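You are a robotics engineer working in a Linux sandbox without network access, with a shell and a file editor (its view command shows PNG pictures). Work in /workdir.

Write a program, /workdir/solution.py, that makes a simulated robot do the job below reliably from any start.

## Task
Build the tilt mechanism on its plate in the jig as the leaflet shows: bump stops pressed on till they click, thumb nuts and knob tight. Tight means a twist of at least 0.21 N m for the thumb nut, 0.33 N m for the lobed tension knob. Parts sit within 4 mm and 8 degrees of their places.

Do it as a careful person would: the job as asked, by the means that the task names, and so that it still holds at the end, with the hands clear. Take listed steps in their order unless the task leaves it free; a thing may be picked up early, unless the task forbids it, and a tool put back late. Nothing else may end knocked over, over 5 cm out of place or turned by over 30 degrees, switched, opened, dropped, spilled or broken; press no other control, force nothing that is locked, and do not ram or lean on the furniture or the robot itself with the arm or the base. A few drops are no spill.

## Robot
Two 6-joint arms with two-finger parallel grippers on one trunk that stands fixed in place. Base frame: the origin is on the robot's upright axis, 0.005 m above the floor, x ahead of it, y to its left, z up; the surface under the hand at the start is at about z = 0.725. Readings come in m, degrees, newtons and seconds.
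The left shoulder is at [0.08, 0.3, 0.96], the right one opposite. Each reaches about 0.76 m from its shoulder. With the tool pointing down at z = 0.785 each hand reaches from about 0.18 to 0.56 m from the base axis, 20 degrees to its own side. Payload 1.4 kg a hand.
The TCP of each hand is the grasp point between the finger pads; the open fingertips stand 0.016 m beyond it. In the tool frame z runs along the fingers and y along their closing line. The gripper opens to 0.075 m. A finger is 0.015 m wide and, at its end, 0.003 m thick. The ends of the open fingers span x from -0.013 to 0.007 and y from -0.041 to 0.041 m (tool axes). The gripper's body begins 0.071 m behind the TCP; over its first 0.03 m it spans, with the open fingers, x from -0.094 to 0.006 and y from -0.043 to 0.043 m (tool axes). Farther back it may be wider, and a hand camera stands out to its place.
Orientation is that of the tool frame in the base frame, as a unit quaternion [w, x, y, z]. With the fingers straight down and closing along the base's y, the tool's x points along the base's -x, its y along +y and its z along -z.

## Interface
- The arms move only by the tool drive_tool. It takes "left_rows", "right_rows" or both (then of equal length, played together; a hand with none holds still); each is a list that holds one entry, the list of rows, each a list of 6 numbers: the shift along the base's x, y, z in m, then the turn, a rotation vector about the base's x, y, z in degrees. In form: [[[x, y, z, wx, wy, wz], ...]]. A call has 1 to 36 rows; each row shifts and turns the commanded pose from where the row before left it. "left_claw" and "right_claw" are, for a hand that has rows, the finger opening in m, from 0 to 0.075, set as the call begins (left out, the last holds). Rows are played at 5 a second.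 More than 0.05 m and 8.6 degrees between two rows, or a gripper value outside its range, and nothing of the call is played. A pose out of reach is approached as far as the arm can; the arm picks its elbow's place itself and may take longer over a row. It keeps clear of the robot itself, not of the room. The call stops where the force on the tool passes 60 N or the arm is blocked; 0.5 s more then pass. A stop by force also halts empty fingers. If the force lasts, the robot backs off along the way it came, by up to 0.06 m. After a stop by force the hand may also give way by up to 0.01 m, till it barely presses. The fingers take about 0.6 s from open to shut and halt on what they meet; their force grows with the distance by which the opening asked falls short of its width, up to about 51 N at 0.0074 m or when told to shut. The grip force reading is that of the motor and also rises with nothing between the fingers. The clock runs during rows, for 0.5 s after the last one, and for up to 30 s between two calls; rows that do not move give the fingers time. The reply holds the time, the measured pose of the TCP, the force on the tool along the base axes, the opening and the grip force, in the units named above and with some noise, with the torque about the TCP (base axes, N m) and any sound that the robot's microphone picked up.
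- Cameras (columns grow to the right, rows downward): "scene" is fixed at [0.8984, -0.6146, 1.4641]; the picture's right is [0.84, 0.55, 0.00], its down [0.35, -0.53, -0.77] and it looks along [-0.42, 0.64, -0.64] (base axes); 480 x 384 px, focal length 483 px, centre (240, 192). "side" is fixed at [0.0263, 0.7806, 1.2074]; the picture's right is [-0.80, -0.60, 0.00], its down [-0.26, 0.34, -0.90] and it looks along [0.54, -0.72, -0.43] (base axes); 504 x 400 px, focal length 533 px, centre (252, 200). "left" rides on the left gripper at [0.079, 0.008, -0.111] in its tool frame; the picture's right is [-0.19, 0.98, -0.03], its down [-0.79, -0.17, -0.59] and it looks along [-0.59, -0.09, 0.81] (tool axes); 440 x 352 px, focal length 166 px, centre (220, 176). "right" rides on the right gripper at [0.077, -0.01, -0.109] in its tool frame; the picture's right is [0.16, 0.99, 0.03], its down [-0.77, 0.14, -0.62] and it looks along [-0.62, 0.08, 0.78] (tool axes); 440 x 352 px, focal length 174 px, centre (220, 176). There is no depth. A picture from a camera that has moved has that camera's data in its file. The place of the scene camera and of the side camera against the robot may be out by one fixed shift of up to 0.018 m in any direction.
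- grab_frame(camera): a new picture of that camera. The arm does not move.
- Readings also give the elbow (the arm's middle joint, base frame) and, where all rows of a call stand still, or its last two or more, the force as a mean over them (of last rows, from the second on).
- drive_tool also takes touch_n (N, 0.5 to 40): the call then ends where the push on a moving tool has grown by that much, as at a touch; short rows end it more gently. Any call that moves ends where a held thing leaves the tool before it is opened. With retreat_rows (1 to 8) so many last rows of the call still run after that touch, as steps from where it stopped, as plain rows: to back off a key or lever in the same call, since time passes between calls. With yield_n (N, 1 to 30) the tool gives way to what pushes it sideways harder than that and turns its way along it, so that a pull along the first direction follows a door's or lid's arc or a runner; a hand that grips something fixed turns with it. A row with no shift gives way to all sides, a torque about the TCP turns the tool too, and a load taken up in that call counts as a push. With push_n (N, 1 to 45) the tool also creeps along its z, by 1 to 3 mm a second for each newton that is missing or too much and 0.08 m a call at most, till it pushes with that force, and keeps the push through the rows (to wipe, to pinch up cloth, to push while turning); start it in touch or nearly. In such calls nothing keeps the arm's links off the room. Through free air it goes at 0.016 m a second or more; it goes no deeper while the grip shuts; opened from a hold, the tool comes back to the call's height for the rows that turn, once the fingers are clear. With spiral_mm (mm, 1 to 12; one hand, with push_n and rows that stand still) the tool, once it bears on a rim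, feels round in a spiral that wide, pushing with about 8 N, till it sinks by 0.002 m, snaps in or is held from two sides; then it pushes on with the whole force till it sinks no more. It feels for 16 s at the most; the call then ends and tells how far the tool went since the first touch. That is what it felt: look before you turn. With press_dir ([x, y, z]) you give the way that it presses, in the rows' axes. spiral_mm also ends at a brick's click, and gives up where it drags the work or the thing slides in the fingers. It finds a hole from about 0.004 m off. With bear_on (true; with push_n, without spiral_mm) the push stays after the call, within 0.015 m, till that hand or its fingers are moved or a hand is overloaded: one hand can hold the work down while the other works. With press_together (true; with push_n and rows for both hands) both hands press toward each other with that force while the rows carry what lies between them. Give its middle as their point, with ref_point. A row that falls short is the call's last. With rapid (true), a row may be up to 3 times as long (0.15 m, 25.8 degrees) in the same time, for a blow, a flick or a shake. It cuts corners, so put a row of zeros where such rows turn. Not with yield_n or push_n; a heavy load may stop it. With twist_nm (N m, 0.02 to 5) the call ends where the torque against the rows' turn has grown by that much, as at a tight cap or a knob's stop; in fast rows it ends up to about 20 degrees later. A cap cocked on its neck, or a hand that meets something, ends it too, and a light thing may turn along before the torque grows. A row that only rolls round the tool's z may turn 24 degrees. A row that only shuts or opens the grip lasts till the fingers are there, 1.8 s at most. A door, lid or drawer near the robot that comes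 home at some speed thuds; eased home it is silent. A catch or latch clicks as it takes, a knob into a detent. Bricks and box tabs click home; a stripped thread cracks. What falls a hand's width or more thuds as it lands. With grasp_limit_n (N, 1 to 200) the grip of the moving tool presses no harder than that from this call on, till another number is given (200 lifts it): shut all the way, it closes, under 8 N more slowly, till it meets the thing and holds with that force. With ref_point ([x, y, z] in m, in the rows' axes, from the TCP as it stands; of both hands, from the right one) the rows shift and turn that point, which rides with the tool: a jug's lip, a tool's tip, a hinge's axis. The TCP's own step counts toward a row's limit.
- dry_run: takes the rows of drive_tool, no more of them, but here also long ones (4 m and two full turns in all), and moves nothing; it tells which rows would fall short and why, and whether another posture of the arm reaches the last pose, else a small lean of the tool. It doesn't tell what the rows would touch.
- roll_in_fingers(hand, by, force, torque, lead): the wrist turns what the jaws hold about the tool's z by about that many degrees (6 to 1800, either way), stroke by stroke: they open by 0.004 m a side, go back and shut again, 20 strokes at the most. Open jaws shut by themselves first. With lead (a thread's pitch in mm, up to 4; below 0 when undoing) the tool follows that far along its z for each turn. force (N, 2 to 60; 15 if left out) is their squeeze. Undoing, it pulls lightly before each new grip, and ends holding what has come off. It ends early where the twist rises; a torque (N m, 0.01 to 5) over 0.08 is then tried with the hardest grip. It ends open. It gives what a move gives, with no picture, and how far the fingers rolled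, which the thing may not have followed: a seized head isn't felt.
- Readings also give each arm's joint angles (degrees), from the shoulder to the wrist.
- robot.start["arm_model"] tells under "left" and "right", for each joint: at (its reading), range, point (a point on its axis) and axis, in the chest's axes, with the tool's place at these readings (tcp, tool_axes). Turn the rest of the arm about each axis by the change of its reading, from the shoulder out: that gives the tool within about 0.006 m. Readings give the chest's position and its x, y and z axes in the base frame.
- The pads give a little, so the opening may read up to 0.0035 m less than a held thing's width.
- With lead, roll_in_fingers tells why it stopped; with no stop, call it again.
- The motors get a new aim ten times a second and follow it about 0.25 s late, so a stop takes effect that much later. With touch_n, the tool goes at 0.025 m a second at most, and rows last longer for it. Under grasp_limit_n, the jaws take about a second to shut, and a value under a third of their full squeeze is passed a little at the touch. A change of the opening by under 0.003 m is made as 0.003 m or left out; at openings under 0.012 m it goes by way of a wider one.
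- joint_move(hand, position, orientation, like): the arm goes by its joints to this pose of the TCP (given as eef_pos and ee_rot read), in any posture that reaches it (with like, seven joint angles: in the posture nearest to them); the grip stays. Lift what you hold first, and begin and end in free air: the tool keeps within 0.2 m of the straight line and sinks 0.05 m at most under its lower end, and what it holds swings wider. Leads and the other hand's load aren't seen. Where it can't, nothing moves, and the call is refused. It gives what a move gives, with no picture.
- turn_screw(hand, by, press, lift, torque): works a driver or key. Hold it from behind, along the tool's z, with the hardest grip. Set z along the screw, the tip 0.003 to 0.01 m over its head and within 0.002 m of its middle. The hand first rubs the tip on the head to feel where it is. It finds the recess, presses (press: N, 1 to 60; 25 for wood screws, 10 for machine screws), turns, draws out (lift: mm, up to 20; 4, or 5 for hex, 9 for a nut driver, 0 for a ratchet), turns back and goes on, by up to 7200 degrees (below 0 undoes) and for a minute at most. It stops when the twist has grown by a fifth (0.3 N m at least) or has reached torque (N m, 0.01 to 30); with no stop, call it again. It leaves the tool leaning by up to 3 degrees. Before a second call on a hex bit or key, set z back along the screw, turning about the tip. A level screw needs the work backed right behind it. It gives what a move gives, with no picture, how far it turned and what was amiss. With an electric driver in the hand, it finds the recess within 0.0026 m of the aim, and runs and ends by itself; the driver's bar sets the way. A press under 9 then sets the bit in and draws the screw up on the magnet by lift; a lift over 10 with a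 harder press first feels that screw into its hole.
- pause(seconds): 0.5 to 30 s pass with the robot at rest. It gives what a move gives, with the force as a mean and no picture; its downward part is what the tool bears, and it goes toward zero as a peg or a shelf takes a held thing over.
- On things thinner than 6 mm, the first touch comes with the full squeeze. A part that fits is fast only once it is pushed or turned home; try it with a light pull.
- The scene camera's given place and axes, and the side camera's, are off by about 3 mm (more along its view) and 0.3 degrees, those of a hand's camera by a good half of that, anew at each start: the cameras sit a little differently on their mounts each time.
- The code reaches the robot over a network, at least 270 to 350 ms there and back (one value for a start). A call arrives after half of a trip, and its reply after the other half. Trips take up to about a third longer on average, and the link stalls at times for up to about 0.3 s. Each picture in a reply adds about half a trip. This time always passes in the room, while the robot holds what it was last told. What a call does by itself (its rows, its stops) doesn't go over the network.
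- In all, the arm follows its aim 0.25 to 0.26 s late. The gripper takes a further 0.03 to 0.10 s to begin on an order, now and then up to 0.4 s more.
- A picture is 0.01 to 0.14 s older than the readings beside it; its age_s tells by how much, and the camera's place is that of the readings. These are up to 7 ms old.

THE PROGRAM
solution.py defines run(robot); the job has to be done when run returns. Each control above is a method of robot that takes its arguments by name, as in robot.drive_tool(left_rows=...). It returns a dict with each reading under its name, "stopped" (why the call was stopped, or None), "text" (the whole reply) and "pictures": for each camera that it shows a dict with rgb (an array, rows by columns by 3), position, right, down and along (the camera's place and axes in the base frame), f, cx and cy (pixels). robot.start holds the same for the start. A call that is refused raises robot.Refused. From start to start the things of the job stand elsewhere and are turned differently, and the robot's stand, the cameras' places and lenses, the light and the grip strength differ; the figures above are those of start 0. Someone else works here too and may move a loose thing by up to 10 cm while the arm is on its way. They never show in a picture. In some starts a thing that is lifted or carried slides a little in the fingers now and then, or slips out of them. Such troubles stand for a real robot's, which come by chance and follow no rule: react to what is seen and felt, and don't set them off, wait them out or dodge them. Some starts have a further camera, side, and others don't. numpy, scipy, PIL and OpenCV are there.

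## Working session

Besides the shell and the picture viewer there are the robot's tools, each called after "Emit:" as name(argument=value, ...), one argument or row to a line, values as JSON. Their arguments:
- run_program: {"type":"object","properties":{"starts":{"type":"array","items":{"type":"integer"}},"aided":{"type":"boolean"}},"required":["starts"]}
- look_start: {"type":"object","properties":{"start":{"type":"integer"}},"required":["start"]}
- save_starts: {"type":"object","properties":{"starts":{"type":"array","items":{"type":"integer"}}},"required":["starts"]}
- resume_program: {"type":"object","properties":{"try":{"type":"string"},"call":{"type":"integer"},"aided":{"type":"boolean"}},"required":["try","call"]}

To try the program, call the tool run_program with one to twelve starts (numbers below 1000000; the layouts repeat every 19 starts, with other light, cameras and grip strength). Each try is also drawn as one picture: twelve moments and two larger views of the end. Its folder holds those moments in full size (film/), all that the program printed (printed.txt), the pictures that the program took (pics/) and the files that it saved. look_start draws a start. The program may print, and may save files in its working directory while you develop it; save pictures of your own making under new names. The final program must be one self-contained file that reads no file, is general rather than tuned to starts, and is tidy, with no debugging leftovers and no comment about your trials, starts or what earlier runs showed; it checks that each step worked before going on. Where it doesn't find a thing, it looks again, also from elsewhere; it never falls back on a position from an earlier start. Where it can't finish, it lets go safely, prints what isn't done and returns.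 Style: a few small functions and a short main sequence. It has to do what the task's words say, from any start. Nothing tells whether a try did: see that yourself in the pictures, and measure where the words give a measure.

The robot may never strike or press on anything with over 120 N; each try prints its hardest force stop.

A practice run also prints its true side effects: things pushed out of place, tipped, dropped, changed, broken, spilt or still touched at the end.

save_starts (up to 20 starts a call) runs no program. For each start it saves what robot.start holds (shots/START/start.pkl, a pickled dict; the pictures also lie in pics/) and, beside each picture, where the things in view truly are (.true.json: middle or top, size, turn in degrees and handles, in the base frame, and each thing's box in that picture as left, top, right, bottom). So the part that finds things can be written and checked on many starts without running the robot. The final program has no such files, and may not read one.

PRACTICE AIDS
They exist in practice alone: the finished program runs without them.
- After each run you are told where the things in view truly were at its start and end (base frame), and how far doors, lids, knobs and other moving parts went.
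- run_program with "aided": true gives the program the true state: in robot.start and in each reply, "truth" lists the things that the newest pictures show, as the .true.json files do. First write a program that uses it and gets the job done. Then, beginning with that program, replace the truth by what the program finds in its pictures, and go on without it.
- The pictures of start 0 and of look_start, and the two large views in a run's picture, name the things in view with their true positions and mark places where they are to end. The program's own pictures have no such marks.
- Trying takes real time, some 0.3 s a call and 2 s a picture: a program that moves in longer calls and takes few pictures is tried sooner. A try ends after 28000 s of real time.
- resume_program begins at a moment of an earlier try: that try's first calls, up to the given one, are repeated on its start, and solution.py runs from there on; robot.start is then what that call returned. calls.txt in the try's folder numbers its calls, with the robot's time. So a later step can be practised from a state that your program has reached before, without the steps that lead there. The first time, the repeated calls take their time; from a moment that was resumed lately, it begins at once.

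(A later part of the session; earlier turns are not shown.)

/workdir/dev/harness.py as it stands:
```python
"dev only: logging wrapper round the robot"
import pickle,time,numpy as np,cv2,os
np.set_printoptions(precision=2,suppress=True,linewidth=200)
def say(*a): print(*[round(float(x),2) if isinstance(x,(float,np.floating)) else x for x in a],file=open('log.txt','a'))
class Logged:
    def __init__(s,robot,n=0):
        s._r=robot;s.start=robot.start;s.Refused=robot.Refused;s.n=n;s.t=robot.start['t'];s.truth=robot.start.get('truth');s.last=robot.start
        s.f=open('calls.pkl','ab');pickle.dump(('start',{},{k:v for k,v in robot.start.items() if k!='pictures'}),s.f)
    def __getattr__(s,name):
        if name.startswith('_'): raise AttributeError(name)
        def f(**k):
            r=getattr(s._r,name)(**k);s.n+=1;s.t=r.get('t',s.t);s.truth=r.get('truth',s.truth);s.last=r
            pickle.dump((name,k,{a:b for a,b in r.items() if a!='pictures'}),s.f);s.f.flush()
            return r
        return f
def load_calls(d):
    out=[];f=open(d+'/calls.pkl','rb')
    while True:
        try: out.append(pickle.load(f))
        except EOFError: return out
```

```bash
cd /workdir && cat src/f_hand.py src/i_bench.py
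```

```text
from e_parts import *
# ---------------------------------------------------------------- the hands

FADING = list(np.linspace(1, 0, 7))
LIGHT = 2.5
ROSETTE = np.array([np.sin(5 * angle) * np.r_[np.cos(angle), np.sin(angle), 0] for angle in np.arange(1, 30) * np.pi / 30])
MOST_DROOP = np.array([0.5, 3, 2.5, 3, 2.5, 1])


def finger_solids(outline, gap):
    """A piece of both fingers, from its corners' x and z in the tool's frame and the thickness there."""
    x, z, thickness = np.array(outline, float).T
    finger = np.array([np.c_[x, 0 * x + gap / 2, z], np.c_[x, thickness + gap / 2, z]])
    return [finger, (finger * [1, -1, 1])[::-1]]


def fingers_shown(gap):
    """The fingers' ends as the hand's camera sees them, then their roots."""
    return (finger_solids([(6, -25, 10.3), (-35.6, -25, 10.3), (-6.7, 15, 2.4), (6, 15, 2.4)], gap + 0.7)
            + finger_solids([(6, -70, 32), (-100, -70, 26), (-100, -52, 26), (-40, -22, 10), (6, -22, 10)], gap))


def skin(solid, pitch):
    """Points all over a solid with four corners to a ring."""
    counts = [int(norm(np.diff(solid.reshape(2, 4, 3)[:, [0, 1, 3, 2]].reshape(2, 2, 2, 3), axis=k), axis=-1).max() / pitch) + 2
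              for k in range(3)]
    shares = np.stack(np.meshgrid(*[np.linspace(0, 1, count) for count in counts]), -1).reshape(-1, 3)
    a, b, c = shares[((shares == 0) | (shares == 1)).any(1)].T
    return np.einsum("in,jn,ijk->nk", [1 - a, a], [(1 - b) * (1 - c), (1 - b) * c, b * c, b * (1 - c)], solid)


def hand_points(gap, mount):
    """Points on the fingertips, and on the rest of the gripper and its camera, in the tool's frame."""
    tips = finger_solids([(6, -8, 7.5), (-29, -8, 7.5), (-6.5, 16, 3), (6, 16, 3)], gap)
    rest = (finger_solids([(6, -25, 11), (-45, -25, 11), (-29, -8, 7.5), (6, -8, 7.5)], gap)
            + finger_solids([(6, -62, 24), (-70, -44, 16), (-45, -25, 11), (6, -25, 11)], gap)
            + finger_solids([(-60, -66, 16), (-97, -66, 16), (-97, -54, 16), (-70, -44, 16)], gap)
            + [block((-94, 6), (-44, 44), (-76, -70)), block((0, 75), (-9, 9), (-113, -106)), block((-76, -12), (-32, 32), (-200, -76)),
               carry(mount, block((-12, 12), (-12, 12), (-12, 12)))])
    return np.concatenate([skin(s, 4) for s in tips]), np.concatenate([skin(s, 8 if s[..., 2].min() > -150 else 25) for s in rest])


def tremble(levels):
    """Leads for the joints that swing to and fro from row to row."""
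    return np.outer(np.multiply(levels, (-1.0) ** np.arange(len(levels))), STICTION)


class Hand:
    """One arm with its gripper and camera; it takes and gives poses in the jig's frame.

    The aim is the reading that is wanted, the order what the motors are told so that the soft joints get there.
    """

    def __init__(self, robot, belief, side):
        self.robot, self.belief, self.side = robot, belief, side
        self.reading = None
        self.take(robot.start)
        self.aim = self.order = self.reading
        self.droop, self.droop_doubt, self.heard = np.zeros(6), 1, ""
        self.mount = inv(self.reading) @ camera_pose(robot.start["pictures"][side])
        self.part, self.hold, self.white, self.parked, self.outlines = None, None, None, False, {}

    def take(self, reply):
        before, self.reply = self.reading, reply
        w, x, y, z = self.read("ee_rot")
        self.reading = shift(1000 * self.read("eef_pos"))
        self.reading[:3, :3] = Rotation.from_quat([x, y, z, w]).as_matrix()
        if before is not None:
            self.belief.moved(self.side, joint_angles(self.side, self.reading) - joint_angles(self.side, before))

    def read(self, name):
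        return np.array(self.reply[f"{self.side}_{name}"])

    @property
    def pose(self):
        return self.belief.tool(self.side, self.reading)

    @property
    def shoulder(self):
        return place_of(self.belief.to_jig(shift(SHOULDER[self.side])))

    @property
    def gap(self):
        return 1000 * self.read("gripper_width") / self.belief.size

    def angles(self, poses):
        """The joint angles that reach these poses, near enough for planning."""
        return joint_angles(self.side, self.belief.to_base(poses)) - self.belief.errors(self.side)[1]

    def slack(self, poses):
        """How many degrees the joint that is nearest its limit has left."""
        angles = self.angles(poses)
        return np.minimum(angles - JOINT_LOW, JOINT_HIGH - angles).min(-1)

    def points(self, gap):
        gap = round(gap * self.belief.size)
        if gap not in self.outlines:
            self.outlines[gap] = hand_points(gap, self.mount)
        return [points / self.belief.size for points in self.outlines[gap]]

    def path(self, poses, speed):
        """The aims, row by row, that lead to these poses one after the other."""
        path = [self.aim]
        for pose in poses:
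            path += paced(line(self.side, path[-1], self.belief.reading(self.side, pose)), speed)
        return path[1:] or path

    def rows_to(self, angles):
        """Take the order on to these joint angles; returns the rows for that, no finer than the robot takes them."""
        step = step_between(self.order, link_poses(self.side, angles)[-1])
        pieces = int(max(norm(step[:3]) / 49, norm(step[3:]) / 8.5)) + 1
        move, swing = (step[:3] / pieces).round(1), (step[3:] / pieces).round(2)
        self.order = stepped(self.order, pieces * np.r_[move, swing])
        return [np.r_[move / 1000, swing].tolist()] * pieces

    def follow(self, path, lead=0, gap=None, **options):
        """Play a path of aims, with the joints led on by so much more; tells whether it got through."""
        if gap is not None:
            options[f"{self.side}_claw"] = float(np.clip(gap * self.belief.size / 1000, 0, 0.075))
        angles = joint_angles(self.side, np.array(path))
        self.droop_doubt = min(self.droop_doubt + 0.03 + np.ptp(angles, axis=0).max() / 60, 2)
        self.aim, rows = path[-1], sum(map(self.rows_to, np.clip(angles + self.droop + lead, JOINT_LOW, JOINT_HIGH)), [])
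        for first in range(0, len(rows), 36):
            options[f"{self.side}_rows"] = [rows[first:first + 36]]
            self.take(self.robot.drive_tool(**options))
            self.heard += str(self.reply.get("heard") or "")
            if self.reply["stopped"] or "out of reach" in self.reply["text"]:
                self.aim = self.order = self.reading
                return False
        return True

    def go(self, *poses, speed=200, rest=0, gap=None):
        """Aim at these poses one after the other; the soft arm presses lightly on what holds it back."""
        path = self.path(poses, speed)
        return self.follow(path + path[-1:] * rest, gap=gap)

    def glide(self, path, gap=None):
        """Follow a path through free air, shake the joints loose at its end, and learn how far they droop."""
        through = self.follow(path + path[-1:] * 6, tremble([0] * (len(path) - 1) + FADING), gap)
        gain = self.droop_doubt = self.droop_doubt / (1 + self.droop_doubt)
        miss = joint_angles(self.side, self.aim) - joint_angles(self.side, self.reading)
        self.droop = np.clip(self.droop + gain * miss, -MOST_DROOP, MOST_DROOP)
        return through

    def move(self, *poses, speed=80, gap=None):
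        return self.glide(self.path(poses, speed), gap)

    def home_in(self, goal, within=1.0, tries=3):
        """Move to a pose again and again till the arm comes to rest close to it."""
        for _ in range(tries):
            self.move(goal)
            miss = norm(step_between(self.pose, goal) * [1, 1, 0.6, 0.4, 0.4, 0.4])
            if miss < within:
                break
            self.droop_doubt += miss > 2.5

    def land(self, pose, speed=12):
        """Go slowly toward a pose, trembling so that no joint sticks."""
        path = self.path([pose], speed)
        return self.follow(path + path[-1:] * 3, tremble([0.8] * len(path) + FADING[2::2]))

    def bearing(self, path, forces, direction=-Z):
        """The leads for the joints that make the tool press with these forces along a path."""
        return np.reshape(forces, (-1, 1)) * [pressing(self.side, row, direction) for row in joint_angles(self.side, np.array(path))]

    def press(self, force, radius=0, shake=1.0):
        """Bear down lightly, rub to and fro over the aim if a radius is given, and press for a moment; the light push stays on."""
        rub = list(shift(radius * ROSETTE) @ self.aim) if radius else []
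        ramp = list(np.linspace(LIGHT, force, int(force / 4) + 1))
        forces = [LIGHT] * len(rub) + ramp + [force] * 3 + ramp[::-1]
        path = rub + [self.aim] * (len(forces) - len(rub))
        return self.follow(path, self.bearing(path, forces) + tremble([shake] * (len(path) - 1) + [0]))

    def find_fingers(self, picture, mount):
        shape = Shape(fingers_shown(self.gap * self.belief.size)[:2])
        shape.sharp[:], shape.length[shape.points[:, 2] < -20] = False, 0
        view = View(picture, scaled(self.belief.seat(self.side, mount), self.belief.size))
        pose, weight, agree = fit_shape(shape, np.eye(4), [view], np.diag([3, 3, 3, .01, .01, .01]) ** 2, (6, 4, 3, 2, 1.5))
        if agree > 0.6:
            self.belief.learn_seat(self.side, mount, place_of(pose), weight[:3, :3] / 4)

    def look(self, clutter):
        """Take a picture and learn from the open fingers in it, and from the jig where the clutter leaves it free."""
        picture = self.robot.grab_frame(camera=self.side)["pictures"][self.side]
        belief, mount = self.belief, inv(self.reading) @ camera_pose(picture)
        if self.gap > 65:
            self.find_fingers(picture, mount)
        pose, slope = belief.expect(self.side, self.reading, mount)
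        fingers = [carry(self.pose, solid / belief.size) for solid in fingers_shown(self.gap * belief.size)]
        view = View(picture, pose).without(fingers)
        seen, cover = view.without(clutter), slope @ belief.cover @ slope.T
        weight, view.agree = track_jig(seen, cover + slope[:, :4] @ np.diag([4, 4, 0, 0.3]) @ slope[:, :4].T)
        miss = view.miss = step_between(pose, seen.pose)
        if view.agree >= 25:
            if miss @ inv(np.eye(6) + weight @ cover) @ weight @ miss > 40:
                belief.doubt_jig(norm(miss[:2]))
            belief.learn(self.side, self.reading, mount, seen.pose, weight)
        view.hand, view.pose = self, self.pose @ belief.seat(self.side, mount)
        return view
from h_find import *
# ---------------------------------------------------------------- moving about the bench

# Tool poses for a look round: x and y in the base frame, heading, lean and roll, for the left hand.
STATIONS = [(320, 300, 0, -15, 0), (360, 460, 30, 15, 100), (560, 420, 15, 30, 100), (640, 420, 10, 40, 100),
            (520, 420, 15, 15, 100), (520, 300, 0, 0, 100), (520, 140, -20, 15, 70), (600, 260, -5, 30, 0),
            (600, 100, -20, 30, -100), (480, 100, -25, 0, -100), (280, 140, -35, -15, -70), (320, 180, -25, -15, -35),
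            (360, 220, -15, -15, -35)]
PARKING = (270, 430, 30, 0, 0)
BEAM = block((0, 178), (-700, 700), (0, 865))
TABLE_EDGE, WIDE_OPEN, HOVER = 190, 99, 40


class Bench:
    """The hands and the parts as far as they are known; ghosts are parts that turned out not to be there."""

    def __init__(self, robot):
        self.belief, self.parts, self.ghosts, self.failures, self.surveys, self.stale = Belief(), [], [], [], 0, True
        self.hands = [Hand(robot, self.belief, side) for side in ("left", "right")]
        self.robot, self.home = robot, None
        self.find_jig(robot.start)

    def find_jig(self, reply):
        """Take the jig's rough place from the scene camera."""
        scene = reply["pictures"]["scene"]
        self.belief.move_jig(search_jig(View(scene, self.belief.to_jig(camera_pose(scene))), 200), 15)

    def ground(self, *without):
        beam = carry(self.belief.to_jig(np.eye(4)), BEAM / self.belief.size)
        return Ground([beam] + solids_of(part for part in self.parts if part not in without))

    def station(self, hand, x, y, heading, lean, roll, height=135):
        sign = 1 if hand.side == "left" else -1
        pose = tool_pose([x, sign * y, self.belief.mean[2] + height], sign * heading, lean) @ turn(Z, sign * roll)
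        return self.belief.to_jig(pose)

    def park(self, hand):
        if not hand.parked:
            self.cross(hand, self.station(hand, *PARKING, height=190))
        hand.parked = True

    def clear_hands(self):
        for hand in self.hands:
            self.park(hand)

    def travel(self, hand, goal, gap=None, exact=True):
        """Cross over to a goal, with the other hand out of the way."""
        self.park(self.hands[hand is self.hands[0]])
        hand.parked = False
        if not self.cross(hand, goal, gap, exact) and exact:
            raise Failed(f"the {hand.side} hand did not get through")

    def cross(self, hand, goal, gap=None, exact=False):
        """Go up as far as needed, across, and down to the goal; tells whether the hand got through."""
        gaps = np.unique(np.linspace(hand.gap, hand.gap if gap is None else min(gap, 80), 3).round())
        points = np.concatenate(sum(map(hand.points, gaps), []))[::2]
        if hand.part:
            points = np.r_[points, carry(hand.hold, hand.part.kind.shape.points)]
        low = line(hand.side, hand.aim, self.belief.reading(hand.side, goal))
        lifts = 12 - self.ground(hand.part).headroom(np.array([self.belief.tool(hand.side, aim) for aim in low]), points, 14)
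        steps_apart = np.abs(np.arange(len(low)) - np.arange(len(low))[:, None])
        high = raised(low, np.max(lifts - 5 * np.maximum(steps_apart - 2, 0), 1).clip(0))
        up, down = (paced(np.array(ends), 150) * int(norm(ends[0] - ends[1]) > 2) for ends in ((low[0], high[0]), (high[-1], low[-1])))
        if up and gap is not None and not hand.follow(up):
            return False
        path = up * (gap is None) + paced(high, 200) + down
        return hand.glide(path[:-1] + [low[-1]], gap) if exact else hand.follow(path, gap=gap)

    def look(self, hand):
        if hand.part:
            hand.part.pose = hand.pose @ hand.hold
        return hand.look(solids_of(part for part in self.parts if part.fitted or part is hand.part))

    def look_round(self, hand):
        """Pictures from all of a hand's stations, which lie a little differently each time."""
        views, change = [], np.array([-12, -10, 0, 0, 0, 8]) * (self.surveys % 3)
        for station in STATIONS:
            self.travel(hand, self.station(hand, *(np.r_[station, 135] + change)), WIDE_OPEN, exact=False)
            views.append(self.look(hand))
        if hand.white is None:
            table = plan_points(np.arange(-230, -150, 10.), np.arange(-400, 400, 10.), TABLE).reshape(-1, 3)
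            hand.white = np.median(np.concatenate([
                sample(view.rgb, view.project(table))[view.shows(view.project(table)) & (view.depth(table) > 30)] for view in views]), 0)
        return views

    def survey(self):
        """Look the whole bench over with both hands, and find the loose parts anew."""
        for _ in range(3):
            self.belief.doubt_jig(8)
            views = [view for hand in sorted(self.hands, key=lambda hand: hand.parked) for view in self.look_round(hand)]
            if np.mean([view.agree for view in views]) > 60:
                break
            self.clear_hands()
            self.find_jig(self.robot.grab_frame(camera="scene"))
        else:
            raise Failed("the jig is not to be found")
        if self.home is None:
            self.home = self.belief.to_base(np.eye(4))
        self.parts = [part for part in self.parts if part.fitted]
        self.search(views)
        self.ghosts, self.surveys, self.stale = [], self.surveys + 1, False

    def lose(self, part, *ghosts):
        self.parts.remove(part)
        self.ghosts, self.stale = self.ghosts + list(ghosts), True

    def with_failures(self, part):
        """Tell a part which grasps have failed near it."""
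        part.failures = [grasp for grasp in self.failures if norm(place_of(grasp) - part.middle) < 40]
        return part

    def loose(self):
        return [part for part in self.parts if not part.fitted]

    def missing(self, *kinds):
        return sum(seat.kind in kinds for seat in SEATS) - sum(part.kind in kinds for part in self.parts)

    def search(self, views):
        """Find what is missing, in front of the leaflet and on the table: first what is plain, then the rest from close by."""
        cells = plan_points(np.arange(-380, 570, CELL), np.arange(-690, 690, CELL), 0)
        cells[..., 2] = (COVERED if any(part.covers for part in self.parts) else BARE).floor(cells)
        base = carry(self.belief.to_base(np.eye(4)), cells * self.belief.size)
        x, y, _ = np.moveaxis(carry(inv(self.home), base) / self.belief.size, -1, 0)
        search = Search(views, cells, (base[..., 0] > TABLE_EDGE) & (x < np.where(np.abs(y) < 245, 220, 290)) & (np.abs(y) < 530))
        for kind in filter(self.missing, EASIEST_FIRST):
            self.parts += [part for part in self.guesses(search, kind, 0.5) if part.sure][:self.missing(kind)]
        for kind in filter(self.missing, EASIEST_FIRST):
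            for part in self.guesses(search, kind, 0.2)[:self.missing(kind) + 3]:
                if self.missing(kind) and (part.sure or self.confirms(part)):
                    self.parts.append(part)

    def guesses(self, search, kind, least):
        return search.find(kind, self.missing(kind), self.parts + [ghost for ghost in self.ghosts if ghost.kind is kind], least)

    def confirms(self, part):
        """Whether a picture from as close as a hand gets shows this part."""
        ground, ways = self.ground(), []
        backs, leans = np.reshape(np.meshgrid([20, 50, 100, 170], [-20, 0, 20, 40]), (2, -1))
        for hand in self.hands:
            tools = tool_pose(70 * Z - np.outer(backs, X), 0 * leans, leans)
            tools = shift(part.middle) @ turn(Z, heading_of(part.middle - hand.shoulder)) @ tools
            tools = raised(tools, np.maximum(15 - ground.headroom(tools, np.concatenate(hand.points(78)), 14), 0))
            costs = strain(hand, tools) + norm(place_of(tools) - part.middle, axis=1) / 20
            ways.append(Way(costs.min(), hand, tools[costs.argmin()]))
        way = cheapest(ways)
        if way.cost == np.inf:
            return False
        self.travel(way.hand, way.grasp, WIDE_OPEN, exact=False)
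        part.score, part.pose = locate(part, self.look(way.hand), 5)
        return part.score > 0.75 * part.kind.sure_score and not any(map(part.overlaps, self.parts))
```

```bash
cd /workdir && cat dev/data.py dev/exp.py dev/rp.py dev/fe.py dev/main_017.py; ls -la runs/*/views.pkl | awk '{print $5,$9}' | tr '\n' ' '; df -h . | tail -1
```

```text
import os;os.environ['OMP_NUM_THREADS']=os.environ['OPENBLAS_NUM_THREADS']='1'
import sys,glob,pickle;sys.path[:0]=['/workdir/src','/workdir/dev','/workdir']
from h_find import *
from harness import load_calls
from mont import mont
import util
np.set_printoptions(precision=2,suppress=True,linewidth=200)
KINDS=EASIEST_FIRST;BYNAME={k.name:k for k in KINDS};COUNT={k:sum(s.kind is k for s in SEATS) for k in KINDS}
def load_views(run,want=lambda d:True):
    out=[];f=open(run+'/views.pkl','rb')
    while True:
        try: d=pickle.load(f)
        except EOFError: return out
        if not want(d): continue
        p=d.pop('pic');v=View(dict(p,rgb=cv2.imdecode(p['rgb'],1)),d['pose']);v.truth=None;v.__dict__.update(d);s=d['jig'][4]
        out.append(v.without([carry(d['tool'],so/s) for so in fingers_shown(d['gap']*s)]))
def things(views):
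    "distinct true things seen in these views, latest first"
    out=[]
    for v in views[::-1]:
        for t in v.truth or []:
            if not any(t['name']==o['name'] and norm(np.subtract(t['centre'],o['centre']))<.012 for o in out): out.append(t)
    return out
LEVER_MID=np.array([29,353.3,19.5])
def true_frame(T,s):
    N={t['name']:t for t in T};lv=N['height lever rod'];c=1e3*np.array(lv['centre']);yaw=(lv['yaw']+90+90)%180-90
    if 'thrust disc' in N:
        y=heading_of(c-1e3*np.array(N['thrust disc']['centre']))-heading_of(LEVER_MID-[92,-235,0])
        if abs(y-yaw)<1.2: yaw=y
    return shift(c)@turn(Z,yaw)@shift(-LEVER_MID*s)
def true_parts(views):
    T=things(views);s=views[-1].jig[4];J=true_frame(T,s)
    return [dict(t,mid=carry(inv(J),1e3*np.array(t['centre']))/s,yawj=t['yaw']-turn_of(J)[2]) for t in T]
def crop(v,p,half=30,K=4,flip=True,marks=()):
    c=v.project(np.asarray(p,float));M=np.float32([[K,0,(half-c[0])*K],[0,K,(half-c[1])*K]])
    im=cv2.warpAffine(np.uint8(v.rgb[...,::-1]),M,(2*half*K,)*2,flags=cv2.INTER_CUBIC)
    for pts,col in marks:
        for q in (v.project(pts)-c+half)*K: cv2.circle(im,tuple((q*8).round().astype(int)),4,col,-1,cv2.LINE_AA,3)
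    return im[::-1,::-1].copy() if flip else im
def label(im,t): cv2.putText(im,str(t),(2,11),0,.4,(0,0,0),3);cv2.putText(im,str(t),(2,11),0,.4,(0,255,255));return im
def balance(V):
    for side in('left','right'):
        P=plan_points(np.arange(-230,-150,10.),np.arange(-400,400,10.),TABLE).reshape(-1,3)
        w=np.median(np.concatenate([sample(v.rgb,v.project(P))[v.shows(v.project(P))&(v.depth(P)>30)] for v in V if v.side==side]),0)
        for v in V:
            if v.side==side: v.hand=type('H',(),dict(white=w))
    return V
STARTS=[0,3,4,5,7,8,9,10,13,14,16,18]
"dev only: tracing, checkpoints"
import os;os.environ['OMP_NUM_THREADS']=os.environ['OPENBLAS_NUM_THREADS']='1'
import sys,glob,time,copyreg,functools,traceback,resource;sys.path[:0]=['/workdir/src','/workdir/dev']
import importlib
MODS=[importlib.import_module(os.path.basename(f)[:-3]) for f in sorted(glob.glob('/workdir/src/*.py'))]
globals().update({k:v for k,v in vars(MODS[-1]).items() if not k.startswith('__')})
from harness import *
cv2.setNumThreads(1)
BYNAME={k.name:k for k in vars(MODS[-1]).values() if isinstance(k,Kind)}
def kind_named(n): return BYNAME[n]
copyreg.pickle(Kind,lambda k:(kind_named,(k.name,)))
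G=dict(robot=None,bench=None,depth=0,stack=[])
def short(x):
    if isinstance(x,Part): return '%s%s t%.0f h%.0f s%.2f'%(x.kind.name.split()[-1],x.middle.round(1),tilt_of(x.pose),heading_of(x.pose[:3,2 if 20<tilt_of(x.pose)<160 else 0]),x.score)
    if isinstance(x,Way): return 'Way(none)' if not x.hand else 'Way(%s c%.1f w%.0f at%s lean%.0f hd%.0f%s)'%(x.hand.side,x.cost,x.width or 0,place_of(x.grasp).round(),lean_of(x.grasp)*-np.sign(x.grasp[2,0]+1e-9),heading_of(x.grasp[:3,1])-90,'' if x.goal is None else ' ->%s t%.0f'%(place_of(x.goal).round(),tilt_of(x.goal)))
    if isinstance(x,Seat): return 'Seat(%s %s)'%(x.kind.name,place_of(x.pose))
    if isinstance(x,Kind): return x.name
    if isinstance(x,Hand): return x.side
    if isinstance(x,np.ndarray): return '%s t%.1f'%(place_of(x).round(1),tilt_of(x)) if x.shape==(4,4) else str(x.round(2)) if x.size<8 else ''
    if isinstance(x,(float,np.floating)): return '%.2f'%x
    if isinstance(x,(tuple,list)): return '('+' '.join(map(short,x))+')' if len(x)<5 else ''
    return '' if isinstance(x,(Bench,View,Ground,Search)) else str(x)
def log(*a): say('%4d %5.0f '%(G['robot'].n,G['robot'].t)+' '*G['depth']+' '.join(map(short,a)))
def wrap(f,name,entry=True):
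    @functools.wraps(f)
    def g(*a,**k):
        if entry: log('>',name,*a)
        G['depth']+=1;G['stack'].append(name)
        try: r=f(*a,**k)
        except Failed as e: log('! FAILED',name,e);raise
        finally: G['depth']-=1;G['stack'].pop()
        if r is not None and not isinstance(r,View): log('<',name,r)
        return r
    return g
def patch(name,g):
    for m in MODS:
        if name in vars(m): setattr(m,name,g)
    globals()[name]=g
for n,f in list(vars(MODS[-1]).items()):
    if callable(f) and getattr(f,'__module__','')[:2] in('j_','k_','l_') and not isinstance(f,type) and type(f).__name__=='function' and n not in('centred','in_lane','offset_from','run','pecks','is_down','arc_path','neighbours','feel_hold','find_under','press_till_click'): patch(n,wrap(f,n))
for n in('plan','locate','feel_hold','find_under'): patch(n,wrap(globals()[n],n,False))
Bench.confirms=wrap(Bench.confirms,'confirms')
_feel=feel_hold
def feel_hold(B,h,*a,**k):
    b=h.hold;_feel(B,h,*a,**k);log('hold moved',step_between(b,h.hold).round(1))
patch('feel_hold',feel_hold)
_fit=fit
def fit(B,seat):
    _fit(B,seat);s,p=settle(seat.kind,seat.pose,[G['view']],LEANING);log('FITTED',seat,'seen',s,step_between(seat.pose,p).round(1))
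    checkpoint(B,'s%d'%[x is seat for x in SEATS].index(True))
patch('fit',fit)
_look=Hand.look
def look(h,*a,**k):
    v=G['view']=_look(h,*a,**k);B=G['bench']
    pickle.dump(dict(n=h.robot.n,side=h.side,pose=v.pose,tool=h.pose,gap=h.gap,agree=v.agree,jig=h.belief.mean[:5].copy(),tag='/'.join(G['stack']),miss=v.miss,t=h.robot.t,
                     truth=h.robot.last.get('truth'),pic=dict(f=v.focal,cx=v.centre[0]+.5,cy=v.centre[1]+.5,rgb=cv2.imencode('.png',v.pixels)[1]),part=h.part and h.part.kind.name,hold=h.hold,parts=[(p.kind.name,p.pose,p.fitted) for p in B.parts] if B else []),open('views.pkl','ab'))
    if 'survey' not in G['stack']: log('look',v.agree,v.miss)
    return v
Hand.look=look
_follow=Hand.follow
def follow(h,path,lead=0,gap=None,**k):
    goal=h.belief.tool(h.side,path[-1]);who=sys._getframe(1)
    name=who.f_code.co_name+('%g/%g'%(who.f_locals['force'],who.f_locals['radius']) if who.f_code.co_name=='press' else '')
    try: return _follow(h,path,lead,gap,**k)
    finally:
        if 'survey' not in G['stack'] or h.reply['stopped']:
            log(h.side[0],name,'%dr'%len(path),place_of(h.pose).round(1),'err',step_between(goal,h.pose).round(1),'F',h.read('force').round(),'gap %.1f'%h.gap,*(['D',h.droop.round(1)] if name=='glide' else []),
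                *(['Tz %.2f'%h.read('ft_torque')[2]] if {'tighten','start_thread'}&set(G['stack']) else []),
                *(['part',h.pose@h.hold] if h.part else []),k or '',(h.reply['stopped'] or '')[:150],*[l for l in h.reply['text'].split('\n') if not l.startswith(('left','right','stops so','t:','chest','truth','stopped'))])
Hand.follow=follow
_survey=wrap(Bench.survey,'survey')
def survey(B,*a):
    _survey(B,*a);log('jig',B.belief.mean[:5])
    for p in B.parts:
        if not p.fitted: log('  found',p)
Bench.survey=survey
def which(): return int(os.getcwd().split('start')[-1])
def checkpoint(B,tag,**more):
    r=G['robot']
    for h in B.hands: h.robot=B.robot=None;h.outlines={}
    pickle.dump((B,r.n,more),open('ck_%s.pkl'%tag,'wb'))
    for h in B.hands: h.robot=B.robot=r
    log('== checkpoint',tag,'cpu %.0f rss %d'%(time.process_time(),resource.getrusage(resource.RUSAGE_SELF).ru_maxrss/1000))
def begin(robot,ck=None):
    n=0
    if ck: B,n,more=pickle.load(open('/workdir/runs/'+ck+'.pkl','rb'))
    G['robot']=r=Logged(robot,n)
    if ck:
        for h in B.hands: h.robot=B.robot=r
    else: B=Bench(r)
    G['bench']=B
    return B
class TimeUp(BaseException): pass
def limit(seconds):
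    t0=os.path.getmtime('calls.pkl');f=Hand.follow
    def stop(*a,**k):
        if os.path.getmtime('calls.pkl')-t0>seconds: raise TimeUp()
        return take_(*a,**k)
    take_=Hand.take;Hand.take=stop
"replay the pictures of a self-contained run through the belief: rp.py START PICDIR [last]"
import sys;sys.path.insert(0,'/workdir/dev')
from data import *
from i_bench import *
import json
def replay(i,d,last=9999,each=None):
    class R: start=pickle.load(open(f'/workdir/shots/{i}/start.pkl','rb'))
    r=R();B=Bench(r);H={h.side:h for h in B.hands};out=[];gf=d+'/gaps.pkl';gaps=pickle.load(open(gf,'rb')) if os.path.exists(gf) else {};prev=0
    for f in sorted(glob.glob(d+'/*.png'),key=lambda f:int(os.path.basename(f).split('_')[0])):
        n,side=os.path.basename(f)[:-4].split('_');n=int(n)
        if n==0 or side not in H: continue
        if n>last: break
        p=json.load(open(f[:-3]+'json'));p['rgb']=cv2.imread(f)[...,::-1].copy();h=H[side];T=camera_pose(p)@inv(h.mount)
        if n not in gaps:
            v=View(p,scaled(B.belief.seat(side,h.mount),B.belief.size));sc=[]
            for g in GAPS: sc.append(edge_scores(FS[g],np.eye(4)[None],np.zeros((1,3)),[v])[0,0])
            gaps[n]=75 if n<56 else GAPS[np.argmax(sc)]
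        if n-prev>50 and n<900:
            B.belief.mean[[0,1,3]]=398,0,0;B.belief.doubt_jig(10)
        prev=n
        h.take({side+'_ee_rot':np.roll(Rotation.from_matrix(T[:3,:3]).as_quat(),1),side+'_eef_pos':place_of(T)/1e3,side+'_gripper_width':gaps[n]/1e3})
        r.grab_frame=lambda camera:{'pictures':{camera:p}}
        v=h.look([]);v.n,v.side,v.tool,v.gap,v.jig,v.err=n,side,h.pose,h.gap,B.belief.mean[:5].copy(),B.belief.errors(side).copy();out.append(v)
        if each: each(B,v)
    pickle.dump(gaps,open(gf,'wb'));return out
GAPS=list(range(0,50,2))+[54,60,66,75];FS={}
for g in GAPS:
    FS[g]=s=Shape(fingers_shown(g)[:2]);s.sharp[:]=False
if __name__=='__main__':
    V=replay(int(sys.argv[1]),sys.argv[2],int(sys.argv[3]))
    for v in V: v.hand=None
    pickle.dump(V,open('/workdir/tmp/rp.pkl','wb'))
"finder evaluation on saved surveys: fe.py RUNGLOB"
import sys;sys.path.insert(0,'/workdir/dev')
from data import *
import h_find,i_bench,time
from multiprocessing import Pool
def surveys(run):
    V=load_views(run,lambda d:d['tag'].endswith('survey'));S=[]
    for v in V:
        if not S or v.n-S[-1][-1].n>6 or len(S[-1])>=2*len(i_bench.STATIONS): S.append([])
        S[-1].append(v)
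    balance(S[0])
    for v in V: v.hand=[w for w in S[0] if w.side==v.side][0].hand
    return S
def bench_for(V,first):
    B=object.__new__(i_bench.Bench);B.belief=Belief();B.parts=[];B.ghosts=[];B.belief.mean[:5]=first[-1].jig;B.home=B.belief.to_base(np.eye(4));B.belief.mean[:5]=V[-1].jig
    for n,p,f in getattr(V[-1],'parts',[]):
        if f: q=Part(BYNAME[n],p);q.fitted=True;B.parts.append(q)
    return B
def one(run):
    S=surveys(run);out=[]
    for V in S[:int(os.environ.get('N',2))]:
        B=bench_for(V,S[0]);T=true_parts(V) if V[0].truth else None;weak=[]
        def confirms(p): weak.append(p);return False
        B.confirms=confirms;t=time.process_time();B.search(V);o=[]
        for k in KINDS:
            got=[p for p in B.parts if p.kind is k and not p.fitted];tr=[x for x in T or [] if x['name']==k.name]
            ok=lambda p:'' if not T else '+' if any(norm(p.middle-x['mid'])<(14 if k in(LEVER,COVER) else 9) for x in tr) else '-' if len(tr)==COUNT[k] else '?'
            w=['%d%s%st%d'%(100*p.score,ok(p),str(p.middle[:2].round().astype(int).tolist()).replace(' ',''),tilt_of(p.pose)) for p in weak if p.kind is k]
            if B.missing(k) or '-' in map(ok,got) or os.environ.get('ALL'): o.append(k.name.split()[-1]+':'+','.join('%d%s'%(100*p.score,ok(p).strip('+')) for p in got)+('|%d:'%B.missing(k)+' '.join(w))*(B.missing(k)>0))
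            o+=['MISS %s%s t%d'%(k.name,x['mid'].round(),x['tilt']) for x in tr if not any(norm(p.middle-x['mid'])<(14 if k in(LEVER,COVER) else 9) for p in B.parts+weak if p.kind is k)]
        out.append('%s@%d %ds '%(run[5:],V[-1].n,time.process_time()-t)+'; '.join(o))
        pickle.dump([[(p.kind.name,p.pose,p.score) for p in L] for L in(B.parts,weak)],open(run+'/fe_%d.pkl'%V[-1].n,'wb'))
    return out
if __name__=='__main__':
    for out in Pool(2).imap(one,sorted(r for g in sys.argv[1:] for r in glob.glob('runs/'+g))): print('\n'.join(out))
import sys;sys.path.insert(0,'/workdir/dev')
from exp import *
def run(robot):
    B=begin(robot);limit(11000)
    try:
        try:
            B.survey();checkpoint(B,'survey')
            draw_jig_near(B)
            B.survey();checkpoint(B,'pulled')
            for seat in SEATS: fit(B,seat)
        except Failed: say(traceback.format_exc())
        return_jig(B);B.clear_hands()
    except BaseException: say(traceback.format_exc())
49910 runs/010_start0/views.pkl 52258 runs/010_start10/views.pkl 53046 runs/010_start13/views.pkl 53044 runs/010_start14/views.pkl 51477 runs/010_start16/views.pkl 52260 runs/010_start18/views.pkl 52257 runs/010_start3/views.pkl 52262 runs/010_start4/views.pkl 52258 runs/010_start5/views.pkl 52260 runs/010_start7/views.pkl 52263 runs/010_start8/views.pkl 50693 runs/010_start9/views.pkl 439733 runs/011_start0/views.pkl 327276 runs/011_start1/views.pkl 338611 runs/011_start10/views.pkl 511290 runs/011_start18/views.pkl 366630 runs/011_start4/views.pkl 218578 runs/011_start5/views.pkl 350101 runs/011_start7/views.pkl 17721961 runs/013_start0/views.pkl 32502019 runs/013_start10/views.pkl 42414069 runs/013_start18/views.pkl 33480083 runs/013_start21/views.pkl 31275057 runs/013_start25/views.pkl 25992093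 runs/013_start27/views.pkl 41606917 runs/013_start3/views.pkl 73191182 runs/013_start30/views.pkl 34199515 runs/013_start4/views.pkl 28776133 runs/013_start7/views.pkl 17020 runs/014_start7/views.pkl 67961959 runs/015_start1/views.pkl 59040042 runs/015_start12/views.pkl 112202048 runs/015_start13/views.pkl 56887170 runs/015_start2/views.pkl 36947724 runs/015_start33/views.pkl 32573925 runs/015_start34/views.pkl 54272552 runs/015_start35/views.pkl 39908832 runs/015_start36/views.pkl 64556377 runs/015_start5/views.pkl 82913138 runs/015_start9/views.pkl 64876850 runs/016_start19/views.pkl 64051874 runs/016_start22/views.pkl 81079008 runs/016_start23/views.pkl 58214906 runs/016_start25/views.pkl 80338212 runs/016_start26/views.pkl 62437003 runs/016_start27/views.pkl 66703135 runs/016_start29/views.pkl 59750800 runs/016_start30/views.pkl 104173471 runs/016_start32/views.pkl 62984725 runs/016_start37/views.pkl 18683262 runs/018_start32/views.pkl 17976440 runs/018_start51/views.pkl 17883786 runs/018_start62/views.pkl 19812839 runs/018_start70/views.pkl 19980243 runs/018_start89/views.pkl 64583058 runs/019_start20/views.pkl 89476101 runs/019_start21/views.pkl 60993805 runs/019_start23/views.pkl 74107448 runs/019_start24/views.pkl 73583365 runs/019_start28/views.pkl 36704350 runs/019_start31/views.pkl 81194702 runs/019_start32/views.pkl 52179743 runs/019_start52/views.pkl 62832836 runs/019_start53/views.pkl 63650271 runs/019_start54/views.pkl 12141418 runs/020_start19/views.pkl 13084229 runs/020_start21/views.pkl 9920331 runs/020_start23/views.pkl 8934460 runs/020_start27/views.pkl 9038913 runs/020_start29/views.pkl 15166905 runs/020_start31/views.pkl 10305017 runs/020_start32/views.pkl 9943098 runs/020_start36/views.pkl 9953202 runs/020_start50/views.pkl 12226357 runs/020_start53/views.pkl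 12905941 runs/021_start19/views.pkl 10418643 runs/021_start21/views.pkl 10469869 runs/021_start23/views.pkl 13712371 runs/021_start31/views.pkl 10502722 runs/021_start32/views.pkl 9768461 runs/021_start50/views.pkl 9788086 runs/022_start19/views.pkl 10161716 runs/022_start21/views.pkl 7882808 runs/022_start27/views.pkl 7371249 runs/022_start31/views.pkl 8079819 runs/022_start32/views.pkl 9167015 runs/022_start53/views.pkl 81145486 runs/023_start19/views.pkl 70001958 runs/023_start21/views.pkl 61984606 runs/023_start31/views.pkl 54040623 runs/023_start43/views.pkl 71536877 runs/023_start47/views.pkl 74118643 runs/023_start51/views.pkl 57647102 runs/023_start52/views.pkl 59575523 runs/023_start55/views.pkl 71167919 runs/023_start64/views.pkl 51735493 runs/023_start73/views.pkl 38725182 runs/026_start105/views.pkl 59759046 runs/026_start20/views.pkl 80145352 runs/026_start22/views.pkl 64192715 runs/026_start25/views.pkl 76514928 runs/026_start30/views.pkl /dev/vda        252G   11G   71G  14% /
```

```bash
cd /workdir && for s in 20 22 25 30; do echo == $s; grep -E "DROPPED|NOT FOUND|NO WAY|found|Trying|Failed|not done|Traceback" runs/026_start$s/log.txt | cut -c1-170 | head -50; done
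```

```text
== 20
  57   119   found rod[ 27.2 353.3  18.2] t1 h-0 s0.66
  57   119   found pin[-40.9 295.4  18.9] t0 h1 s0.79
  57   119   found cover[  -2.1 -285.3   26.9] t0 h178 s0.80
  57   119   found knob[ 153.4 -306.2   17.1] t0 h13 s0.88
  57   119   found disc[  90.1 -235.1   10.5] t1 h-1 s1.69
  57   119   found spring[122.2  26.7  19.1] t1 h2 s0.65
  57   119   found stop[ 21.7 263.7   7.8] t91 h-99 s0.70
  57   119   found stop[138.3 304.6   8.1] t89 h-57 s0.68
  57   119   found nut[-151.5 -351.3   -5.5] t1 h1 s0.77
  57   119   found nut[ -92.7 -171.3    6.2] t0 h-1 s0.75
  57   119   found nut[-118.6 -202.2    6.6] t1 h1 s0.73
  57   119   found nut[-134.9 -290.1   -5.3] t1 h-2 s0.72
  57   119   found bush[-110.2  182.3   10.8] t0 h15 s0.47
  57   119   found bush[ 23.8 156.2  11.3] t1 h44 s0.45
  57   119   found sleeve[-34.9 200.4  15.1] t1 h7 s0.95
  57   119   found sleeve[-29.7 152.7  14.9] t0 h1 s0.93
  57   119   found sleeve[166.6  -5.2  15.5] t0 h4 s0.90
  57   119   found sleeve[ 172.  -120.7   15.6] t0 h-2 s0.85
  57   119   found spring[ 47.2 186.7   6.9] t1 h1 s0.29
 257   500   found rod[ 27.1 353.5  18.5] t2 h-0 s1.05
 257   500   found pin[-39.7 295.7  19.6] t0 h0 s0.70
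 257   500   found cover[  -1.3 -285.2   27.3] t0 h179 s0.72
 257   500   found knob[ 154.2 -306.4   17.6] t1 h13 s0.88
 257   500   found disc[  90.7 -234.9   10.5] t1 h1 s1.64
 257   500   found spring[122.5  26.8  19. ] t1 h-0 s0.72
 257   500   found stop[-95.4 238.6  10.7] t2 h2 s0.78
 257   500   found stop[ -80.5 -365.2   11.1] t1 h-4 s0.76
 257   500   found nut[ -91.7 -171.7    6.7] t1 h2 s0.83
 257   500   found nut[ -78.7 -229.8    6.6] t0 h0 s0.80
 257   500   found nut[-117.7 -202.4    6.7] t1 h3 s0.79
 257   500   found nut[ -76.8 -290.4    6.7] t1 h0 s0.77
 257   500   found spring[ 44.7 187.    7. ] t0 h1 s0.54
 257   500   found bush[-110.   182.3   11.1] t0 h16 s0.53
 257   500   found bush[ 24.2 156.3  11.3] t1 h44 s0.49
 257   500   found sleeve[-34.8 200.6  15.3] t1 h4 s0.98
 257   500   found sleeve[ 172.6 -120.7   15.2] t0 h-2 s0.93
 257   500   found sleeve[-29.6 152.9  15.4] t1 h-1 s0.91
 257   500   found sleeve[166.7  -5.3  15.4] t0 h-2 s0.87
 270   549 DROPPED height lever rod [-68.7 235.1  47.2] t1.0
 286   577 DROPPED pivot pin [  1.9 196.4  53.7] t0.5
 303   609 DROPPED thrust disc [ -40.7 -326.2   56.2] t0.7
 319   638 DROPPED mechanism cover [  -0.9 -280.5   29.7] t1.2
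 338   676 DROPPED tension spring [-17.8 126.8  46.5] t5.9
 422   868   found rod[-30.1 214.5   7.1] t3 h-26 s0.43
 422   868   found cover[   0.3 -280.9   27.6] t0 h167 s0.71
 422   868   found knob[ 154.2 -306.4   17.5] t1 h13 s0.89
 422   868   found stop[ -80.7 -365.3   11.1] t0 h1 s0.75
 422   868   found nut[-117.7 -202.4    6.5] t1 h2 s0.82
 422   868   found nut[ -91.8 -171.6    6.6] t1 h1 s0.81
 422   868   found nut[ -78.8 -229.8    6.7] t1 h1 s0.80
== 22
  54    88   found rod[ 26.8 354.4  19.5] t1 h0 s1.01
  54    88   found pin[-40.1 296.9  19.4] t1 h-0 s0.83
  54    88   found cover[   1.9 -265.2   27.1] t0 h-180 s0.82
  54    88   found knob[  80.9 -341.6   16.2] t1 h42 s0.90
  54    88   found disc[  90.1 -235.3   10.4] t1 h-1 s1.49
  54    88   found spring[ 166.  -161.6   20.5] t1 h-2 s0.63
  54    88   found stop[-141.   161.5   -1.7] t0 h-4 s0.79
  54    88   found stop[-98.7 228.2   7.9] t89 h-57 s0.73
  54    88   found nut[-192.9 -284.1   -5.8] t1 h6 s0.85
  54    88   found nut[-113.8  -36.3    5.9] t1 h-11 s0.74
  54    88   found nut[-131.4 -171.    -5.3] t2 h2 s0.72
  54    88   found nut[ -28.  -384.7    6.7] t2 h5 s0.68
  54    88   found spring[166.9 322.    6.8] t3 h8 s0.48
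  54    88   found bush[-115.6  116.8   10.6] t0 h77 s0.52
  54    88   found bush[-37.6 194.4  10.8] t0 h111 s0.49
  54    88   found sleeve[125.2 143.2  15.1] t0 h3 s1.03
  54    88   found sleeve[123.4  50.4  15.2] t0 h-3 s1.01
  54    88   found sleeve[157.5 262.7  15. ] t0 h4 s0.97
  54    88   found sleeve[ 36.6 205.5  15.2] t0 h-2 s0.89
 227   444   found rod[ 28.  354.3  18.7] t1 h-0 s1.07
 227   444   found pin[-39.4 296.2  18.8] t1 h0 s0.74
 227   444   found cover[   2.3 -264.8   27. ] t0 h-180 s0.78
 227   444   found knob[  80.7 -340.9   15.9] t1 h42 s0.81
 227   444   found disc[  90.5 -234.9   10.4] t1 h0 s1.49
 227   444   found spring[ 165.9 -161.7   21.2] t3 h18 s0.62
 227   444   found stop[-48.7 235.2  10.8] t2 h3 s0.77
 227   444   found stop[ -96.3 -275.    11. ] t1 h-5 s0.72
 227   444   found nut[-114.2  -36.4    6. ] t1 h-6 s0.80
 227   444   found nut[ -92.9 -155.4    6.4] t1 h-5 s0.80
 227   444   found nut[ -93.8 -380.4    6.6] t2 h-5 s0.73
 227   444   found nut[ -27.3 -384.6    6.5] t2 h-1 s0.72
 227   444   found spring[166.7 322.3   7.2] t3 h-3 s0.40
 227   444   found bush[-115.3  117.1   10.7] t1 h77 s0.61
 227   444   found bush[-37.2 194.5  11.1] t0 h111 s0.56
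 227   444   found sleeve[ 36.7 205.4  15.3] t0 h1 s1.04
 227   444   found sleeve[123.6  50.5  15.2] t0 h-1 s1.03
 227   444   found sleeve[125.4 143.2  15.1] t0 h-4 s1.02
 227   444   found sleeve[157.8 263.   15. ] t0 h0 s0.91
 240   498 DROPPED height lever rod [-56.1 181.1  46.1] t0.8
 257   529 DROPPED pivot pin [ 15.4 213.8  51.3] t0.5
 274   562 DROPPED thrust disc [  36.5 -293.9   58.6] t0.5
 292   597 DROPPED mechanism cover [  16.3 -276.6   48.1] t0.9
 310   632 DROPPED tension spring [  -4.2 -183.2   36.2] t2.7
 381   784   found rod[-14.3 163.    6.3] t2 h-20 s0.48
 381   784   found cover[  13.3 -277.2   26.8] t0 h158 s0.68
 381   784   found knob[  80.6 -340.9   15.7] t1 h42 s0.84
 381   784   found spring[ -12.7 -180.2   20.3] t1 h1 s0.73
 381   784   found stop[-48.7 235.1  10.9] t0 h4 s0.75
 381   784   found stop[ -96.2 -274.7   10.9] t1 h5 s0.72
 381   784   found nut[ -93.2 -155.2    6.3] t1 h-8 s0.81
== 25
  54    82   found rod[ 26.5 353.3  18.3] t1 h-0 s0.86
  54    82   found pin[-40.3 296.4  19. ] t1 h-0 s0.78
  54    82   found cover[ -12.9 -252.2   27.2] t0 h-178 s0.73
  54    82   found knob[ -99.4 -258.7   17.1] t1 h11 s0.87
  54    82   found disc[  90.1 -235.3   10.4] t1 h2 s1.71
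  54    82   found spring[166.9  71.   19.9] t1 h-1 s0.55
  54    82   found stop[-111.5  161.     7.8] t91 h-43 s0.75
  54    82   found stop[163.4 279.    8.4] t89 h15 s0.73
  54    82   found nut[-130.7 -423.    -6. ] t1 h1 s0.83
  54    82   found nut[-118.1 -358.1    6.4] t2 h2 s0.78
  54    82   found nut[ -92.  -189.9    6.6] t1 h4 s0.76
  54    82   found nut[-114.3 -112.4    9.8] t179 h-177 s0.58
  54    82   found spring[-107.7   77.1    7.3] t0 h-1 s0.54
  54    82   found bush[ 43.6 203.4  11.2] t0 h112 s0.53
  54    82   found bush[134.  240.9  11.4] t1 h96 s0.51
  54    82   found sleeve[-97.5 216.4  15.1] t0 h1 s1.03
  54    82   found sleeve[ 14.2 157.8  15.2] t0 h3 s0.99
  54    82   found sleeve[136.6 165.6  15.4] t0 h2 s0.97
  54    82   found sleeve[112.1 193.   15.3] t0 h0 s0.94
 232   442   found rod[ 26.5 353.6  18.2] t0 h-0 s1.11
 232   442   found pin[-39.9 296.5  19. ] t1 h-0 s0.67
 232   442   found cover[ -12.5 -252.3   27.3] t0 h-178 s0.80
 232   442   found knob[ -98.6 -258.7   17. ] t1 h12 s0.90
 232   442   found disc[  90.5 -234.9   10.6] t0 h-1 s1.56
 232   442   found spring[167.3  71.1  18.3] t2 h4 s0.71
 232   442   found stop[-51.4 172.1  11. ] t0 h-1 s0.80
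 232   442   found stop[ -79.9 -381.3   10.9] t0 h-1 s0.80
 232   442   found nut[-95.5 -20.4   5.9] t1 h-1 s0.85
 232   442   found nut[ -91.5 -189.7    6.5] t1 h4 s0.83
 232   442   found nut[-114.3 -112.2    6.4] t1 h2 s0.81
 232   442   found nut[-117.  -358.6    6.5] t1 h-0 s0.78
 232   442   found spring[-107.8   77.6    7.1] t1 h1 s0.56
 232   442   found bush[ 44.3 203.3  10.9] t0 h112 s0.59
 232   442   found bush[134.6 240.7  10.9] t1 h95 s0.50
 232   442   found sleeve[-97.2 217.   15. ] t0 h-2 s1.04
 232   442   found sleeve[137.  165.9  14.4] t1 h-3 s1.01
 232   442   found sleeve[112.  193.   15.2] t0 h1 s1.00
 232   442   found sleeve[ 14.4 158.   15.4] t0 h1 s1.00
 245   494 DROPPED height lever rod [-80.  129.9  48.1] t1.3
 261   522 DROPPED pivot pin [-15.1 109.7  67.8] t0.8
 278   554 DROPPED thrust disc [  47.8 -282.3   39. ] t0.9
 296   587 DROPPED mechanism cover [ -37.5 -298.    48.5] t1.1
 315   624 DROPPED tension spring [-16.8 281.2  36.7] t5.2
 383   768   found rod[-37.3 107.2  11.5] t1 h-13 s0.51
 383   768   found cover[ -33.9 -301.6   35.2] t11 h-159 s0.73
 383   768   found disc[  47.9 -282.4    4.1] t1 h-3 s0.82
 383   768   found spring[-11.6 247.1  10.5] t90 h89 s0.57
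 383   768   found stop[-51.5 172.   10.6] t0 h3 s0.80
 383   768   found stop[ -80.  -381.4   10.9] t0 h1 s0.78
 383   768   found nut[-95.6 -20.3   6.3] t1 h-0 s0.84
== 30
  54    82   found rod[ 26.5 353.8  20.5] t3 h-0 s0.95
  54    82   found pin[-40.3 296.2  20.4] t1 h-0 s0.71
  54    82   found cover[   6.2 -242.7   26.9] t0 h-22 s0.82
  54    82   found knob[ 151.3 -325.2   17.1] t1 h35 s0.90
  54    82   found disc[  89.6 -235.3   10.9] t1 h-1 s1.54
  54    82   found spring[118.2 141.   20.6] t1 h-2 s0.63
  54    82   found stop[-60.  191.7   7. ] t90 h-144 s0.68
  54    82   found stop[-133.   113.9   -4.1] t89 h-34 s0.66
  54    82   found nut[-119.1 -136.3    6.3] t0 h-2 s0.82
  54    82   found nut[ -73.2 -237.     6.5] t1 h-0 s0.79
  54    82   found nut[-136.5 -259.6   -5.4] t1 h-0 s0.78
  54    82   found nut[-132.6 -409.3   -5.4] t3 h0 s0.76
  54    82   found spring[-98.2 143.4   7.3] t1 h-2 s0.55
  54    82   found bush[-116.4   66.3   10.4] t1 h141 s0.57
  54    82   found bush[171.9 216.4  11.6] t2 h-10 s0.46
  54    82   found sleeve[ 143.8 -145.9   15.5] t0 h-1 s0.97
  54    82   found sleeve[145.5 261.9  15.3] t0 h-3 s0.93
  54    82   found sleeve[128.5  99.9  15.2] t1 h-2 s0.88
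  54    82   found sleeve[ 37.8 173.   15.5] t1 h-4 s0.85
 242   460   found rod[ 27.  353.7  18.5] t1 h-0 s1.09
 242   460   found pin[-39.7 295.6  18.3] t0 h1 s0.70
 242   460   found cover[   6.8 -242.3   27.4] t0 h-22 s0.74
 242   460   found knob[ 151.8 -324.7   16.6] t1 h34 s0.73
 242   460   found disc[  90.2 -234.7   10.6] t0 h-2 s1.75
 242   460   found spring[118.  140.9  19. ] t2 h-6 s0.74
 242   460   found stop[ -80.7 -172.5   11.1] t1 h-0 s0.79
 242   460   found stop[-93.8 207.3  10.8] t1 h4 s0.77
 242   460   found nut[ -72.6 -237.1    6.6] t2 h6 s0.85
 242   460   found nut[-93.8 -34.8   6.3] t1 h1 s0.82
 242   460   found nut[-119.  -136.4    6.7] t1 h-4 s0.81
 242   460   found nut[ -92.7 -380.4    6.9] t1 h0 s0.80
 242   460   found spring[-97.3 143.6   7.4] t1 h-3 s0.60
 242   460   found bush[-116.1   66.6   10.8] t1 h140 s0.57
 242   460   found bush[172.5 216.4  11.2] t1 h-12 s0.50
 242   460   found sleeve[ 144.7 -146.5   14.5] t0 h9 s1.04
 242   460   found sleeve[128.6  99.8  14.6] t1 h1 s0.92
 242   460   found sleeve[145.3 261.   14.6] t1 h4 s0.87
 242   460   found sleeve[ 37.9 172.9  15.1] t0 h1 s0.87
 255   513 DROPPED height lever rod [-71.1 229.   46.8] t0.2
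 273   545 DROPPED pivot pin [  9.3 283.6  47.4] t0.7
 291   579 DROPPED thrust disc [ -18.5 -134.7   40.3] t0.5
 307   607 DROPPED mechanism cover [  14.  -225.4   32.2] t0.1
 324   640 DROPPED tension spring [ 39.2 198.2  41.2] t5.1
 388   775   found cover[  13.8 -225.4   27.3] t0 h-15 s0.78
 388   775   found knob[ 151.7 -324.6   16.4] t0 h34 s0.87
 388   775   found disc[ -48.1 -189.9    4.4] t1 h-2 s0.84
 388   775   found spring[  7.  165.1  11. ] t89 h80 s0.44
 388   775   found stop[ -80.6 -172.6   11.1] t0 h3 s0.77
 388   775   found stop[-93.8 207.3  10.5] t1 h-7 s0.76
 388   775   found nut[ -72.7 -237.1    6.6] t2 h-10 s0.85
```

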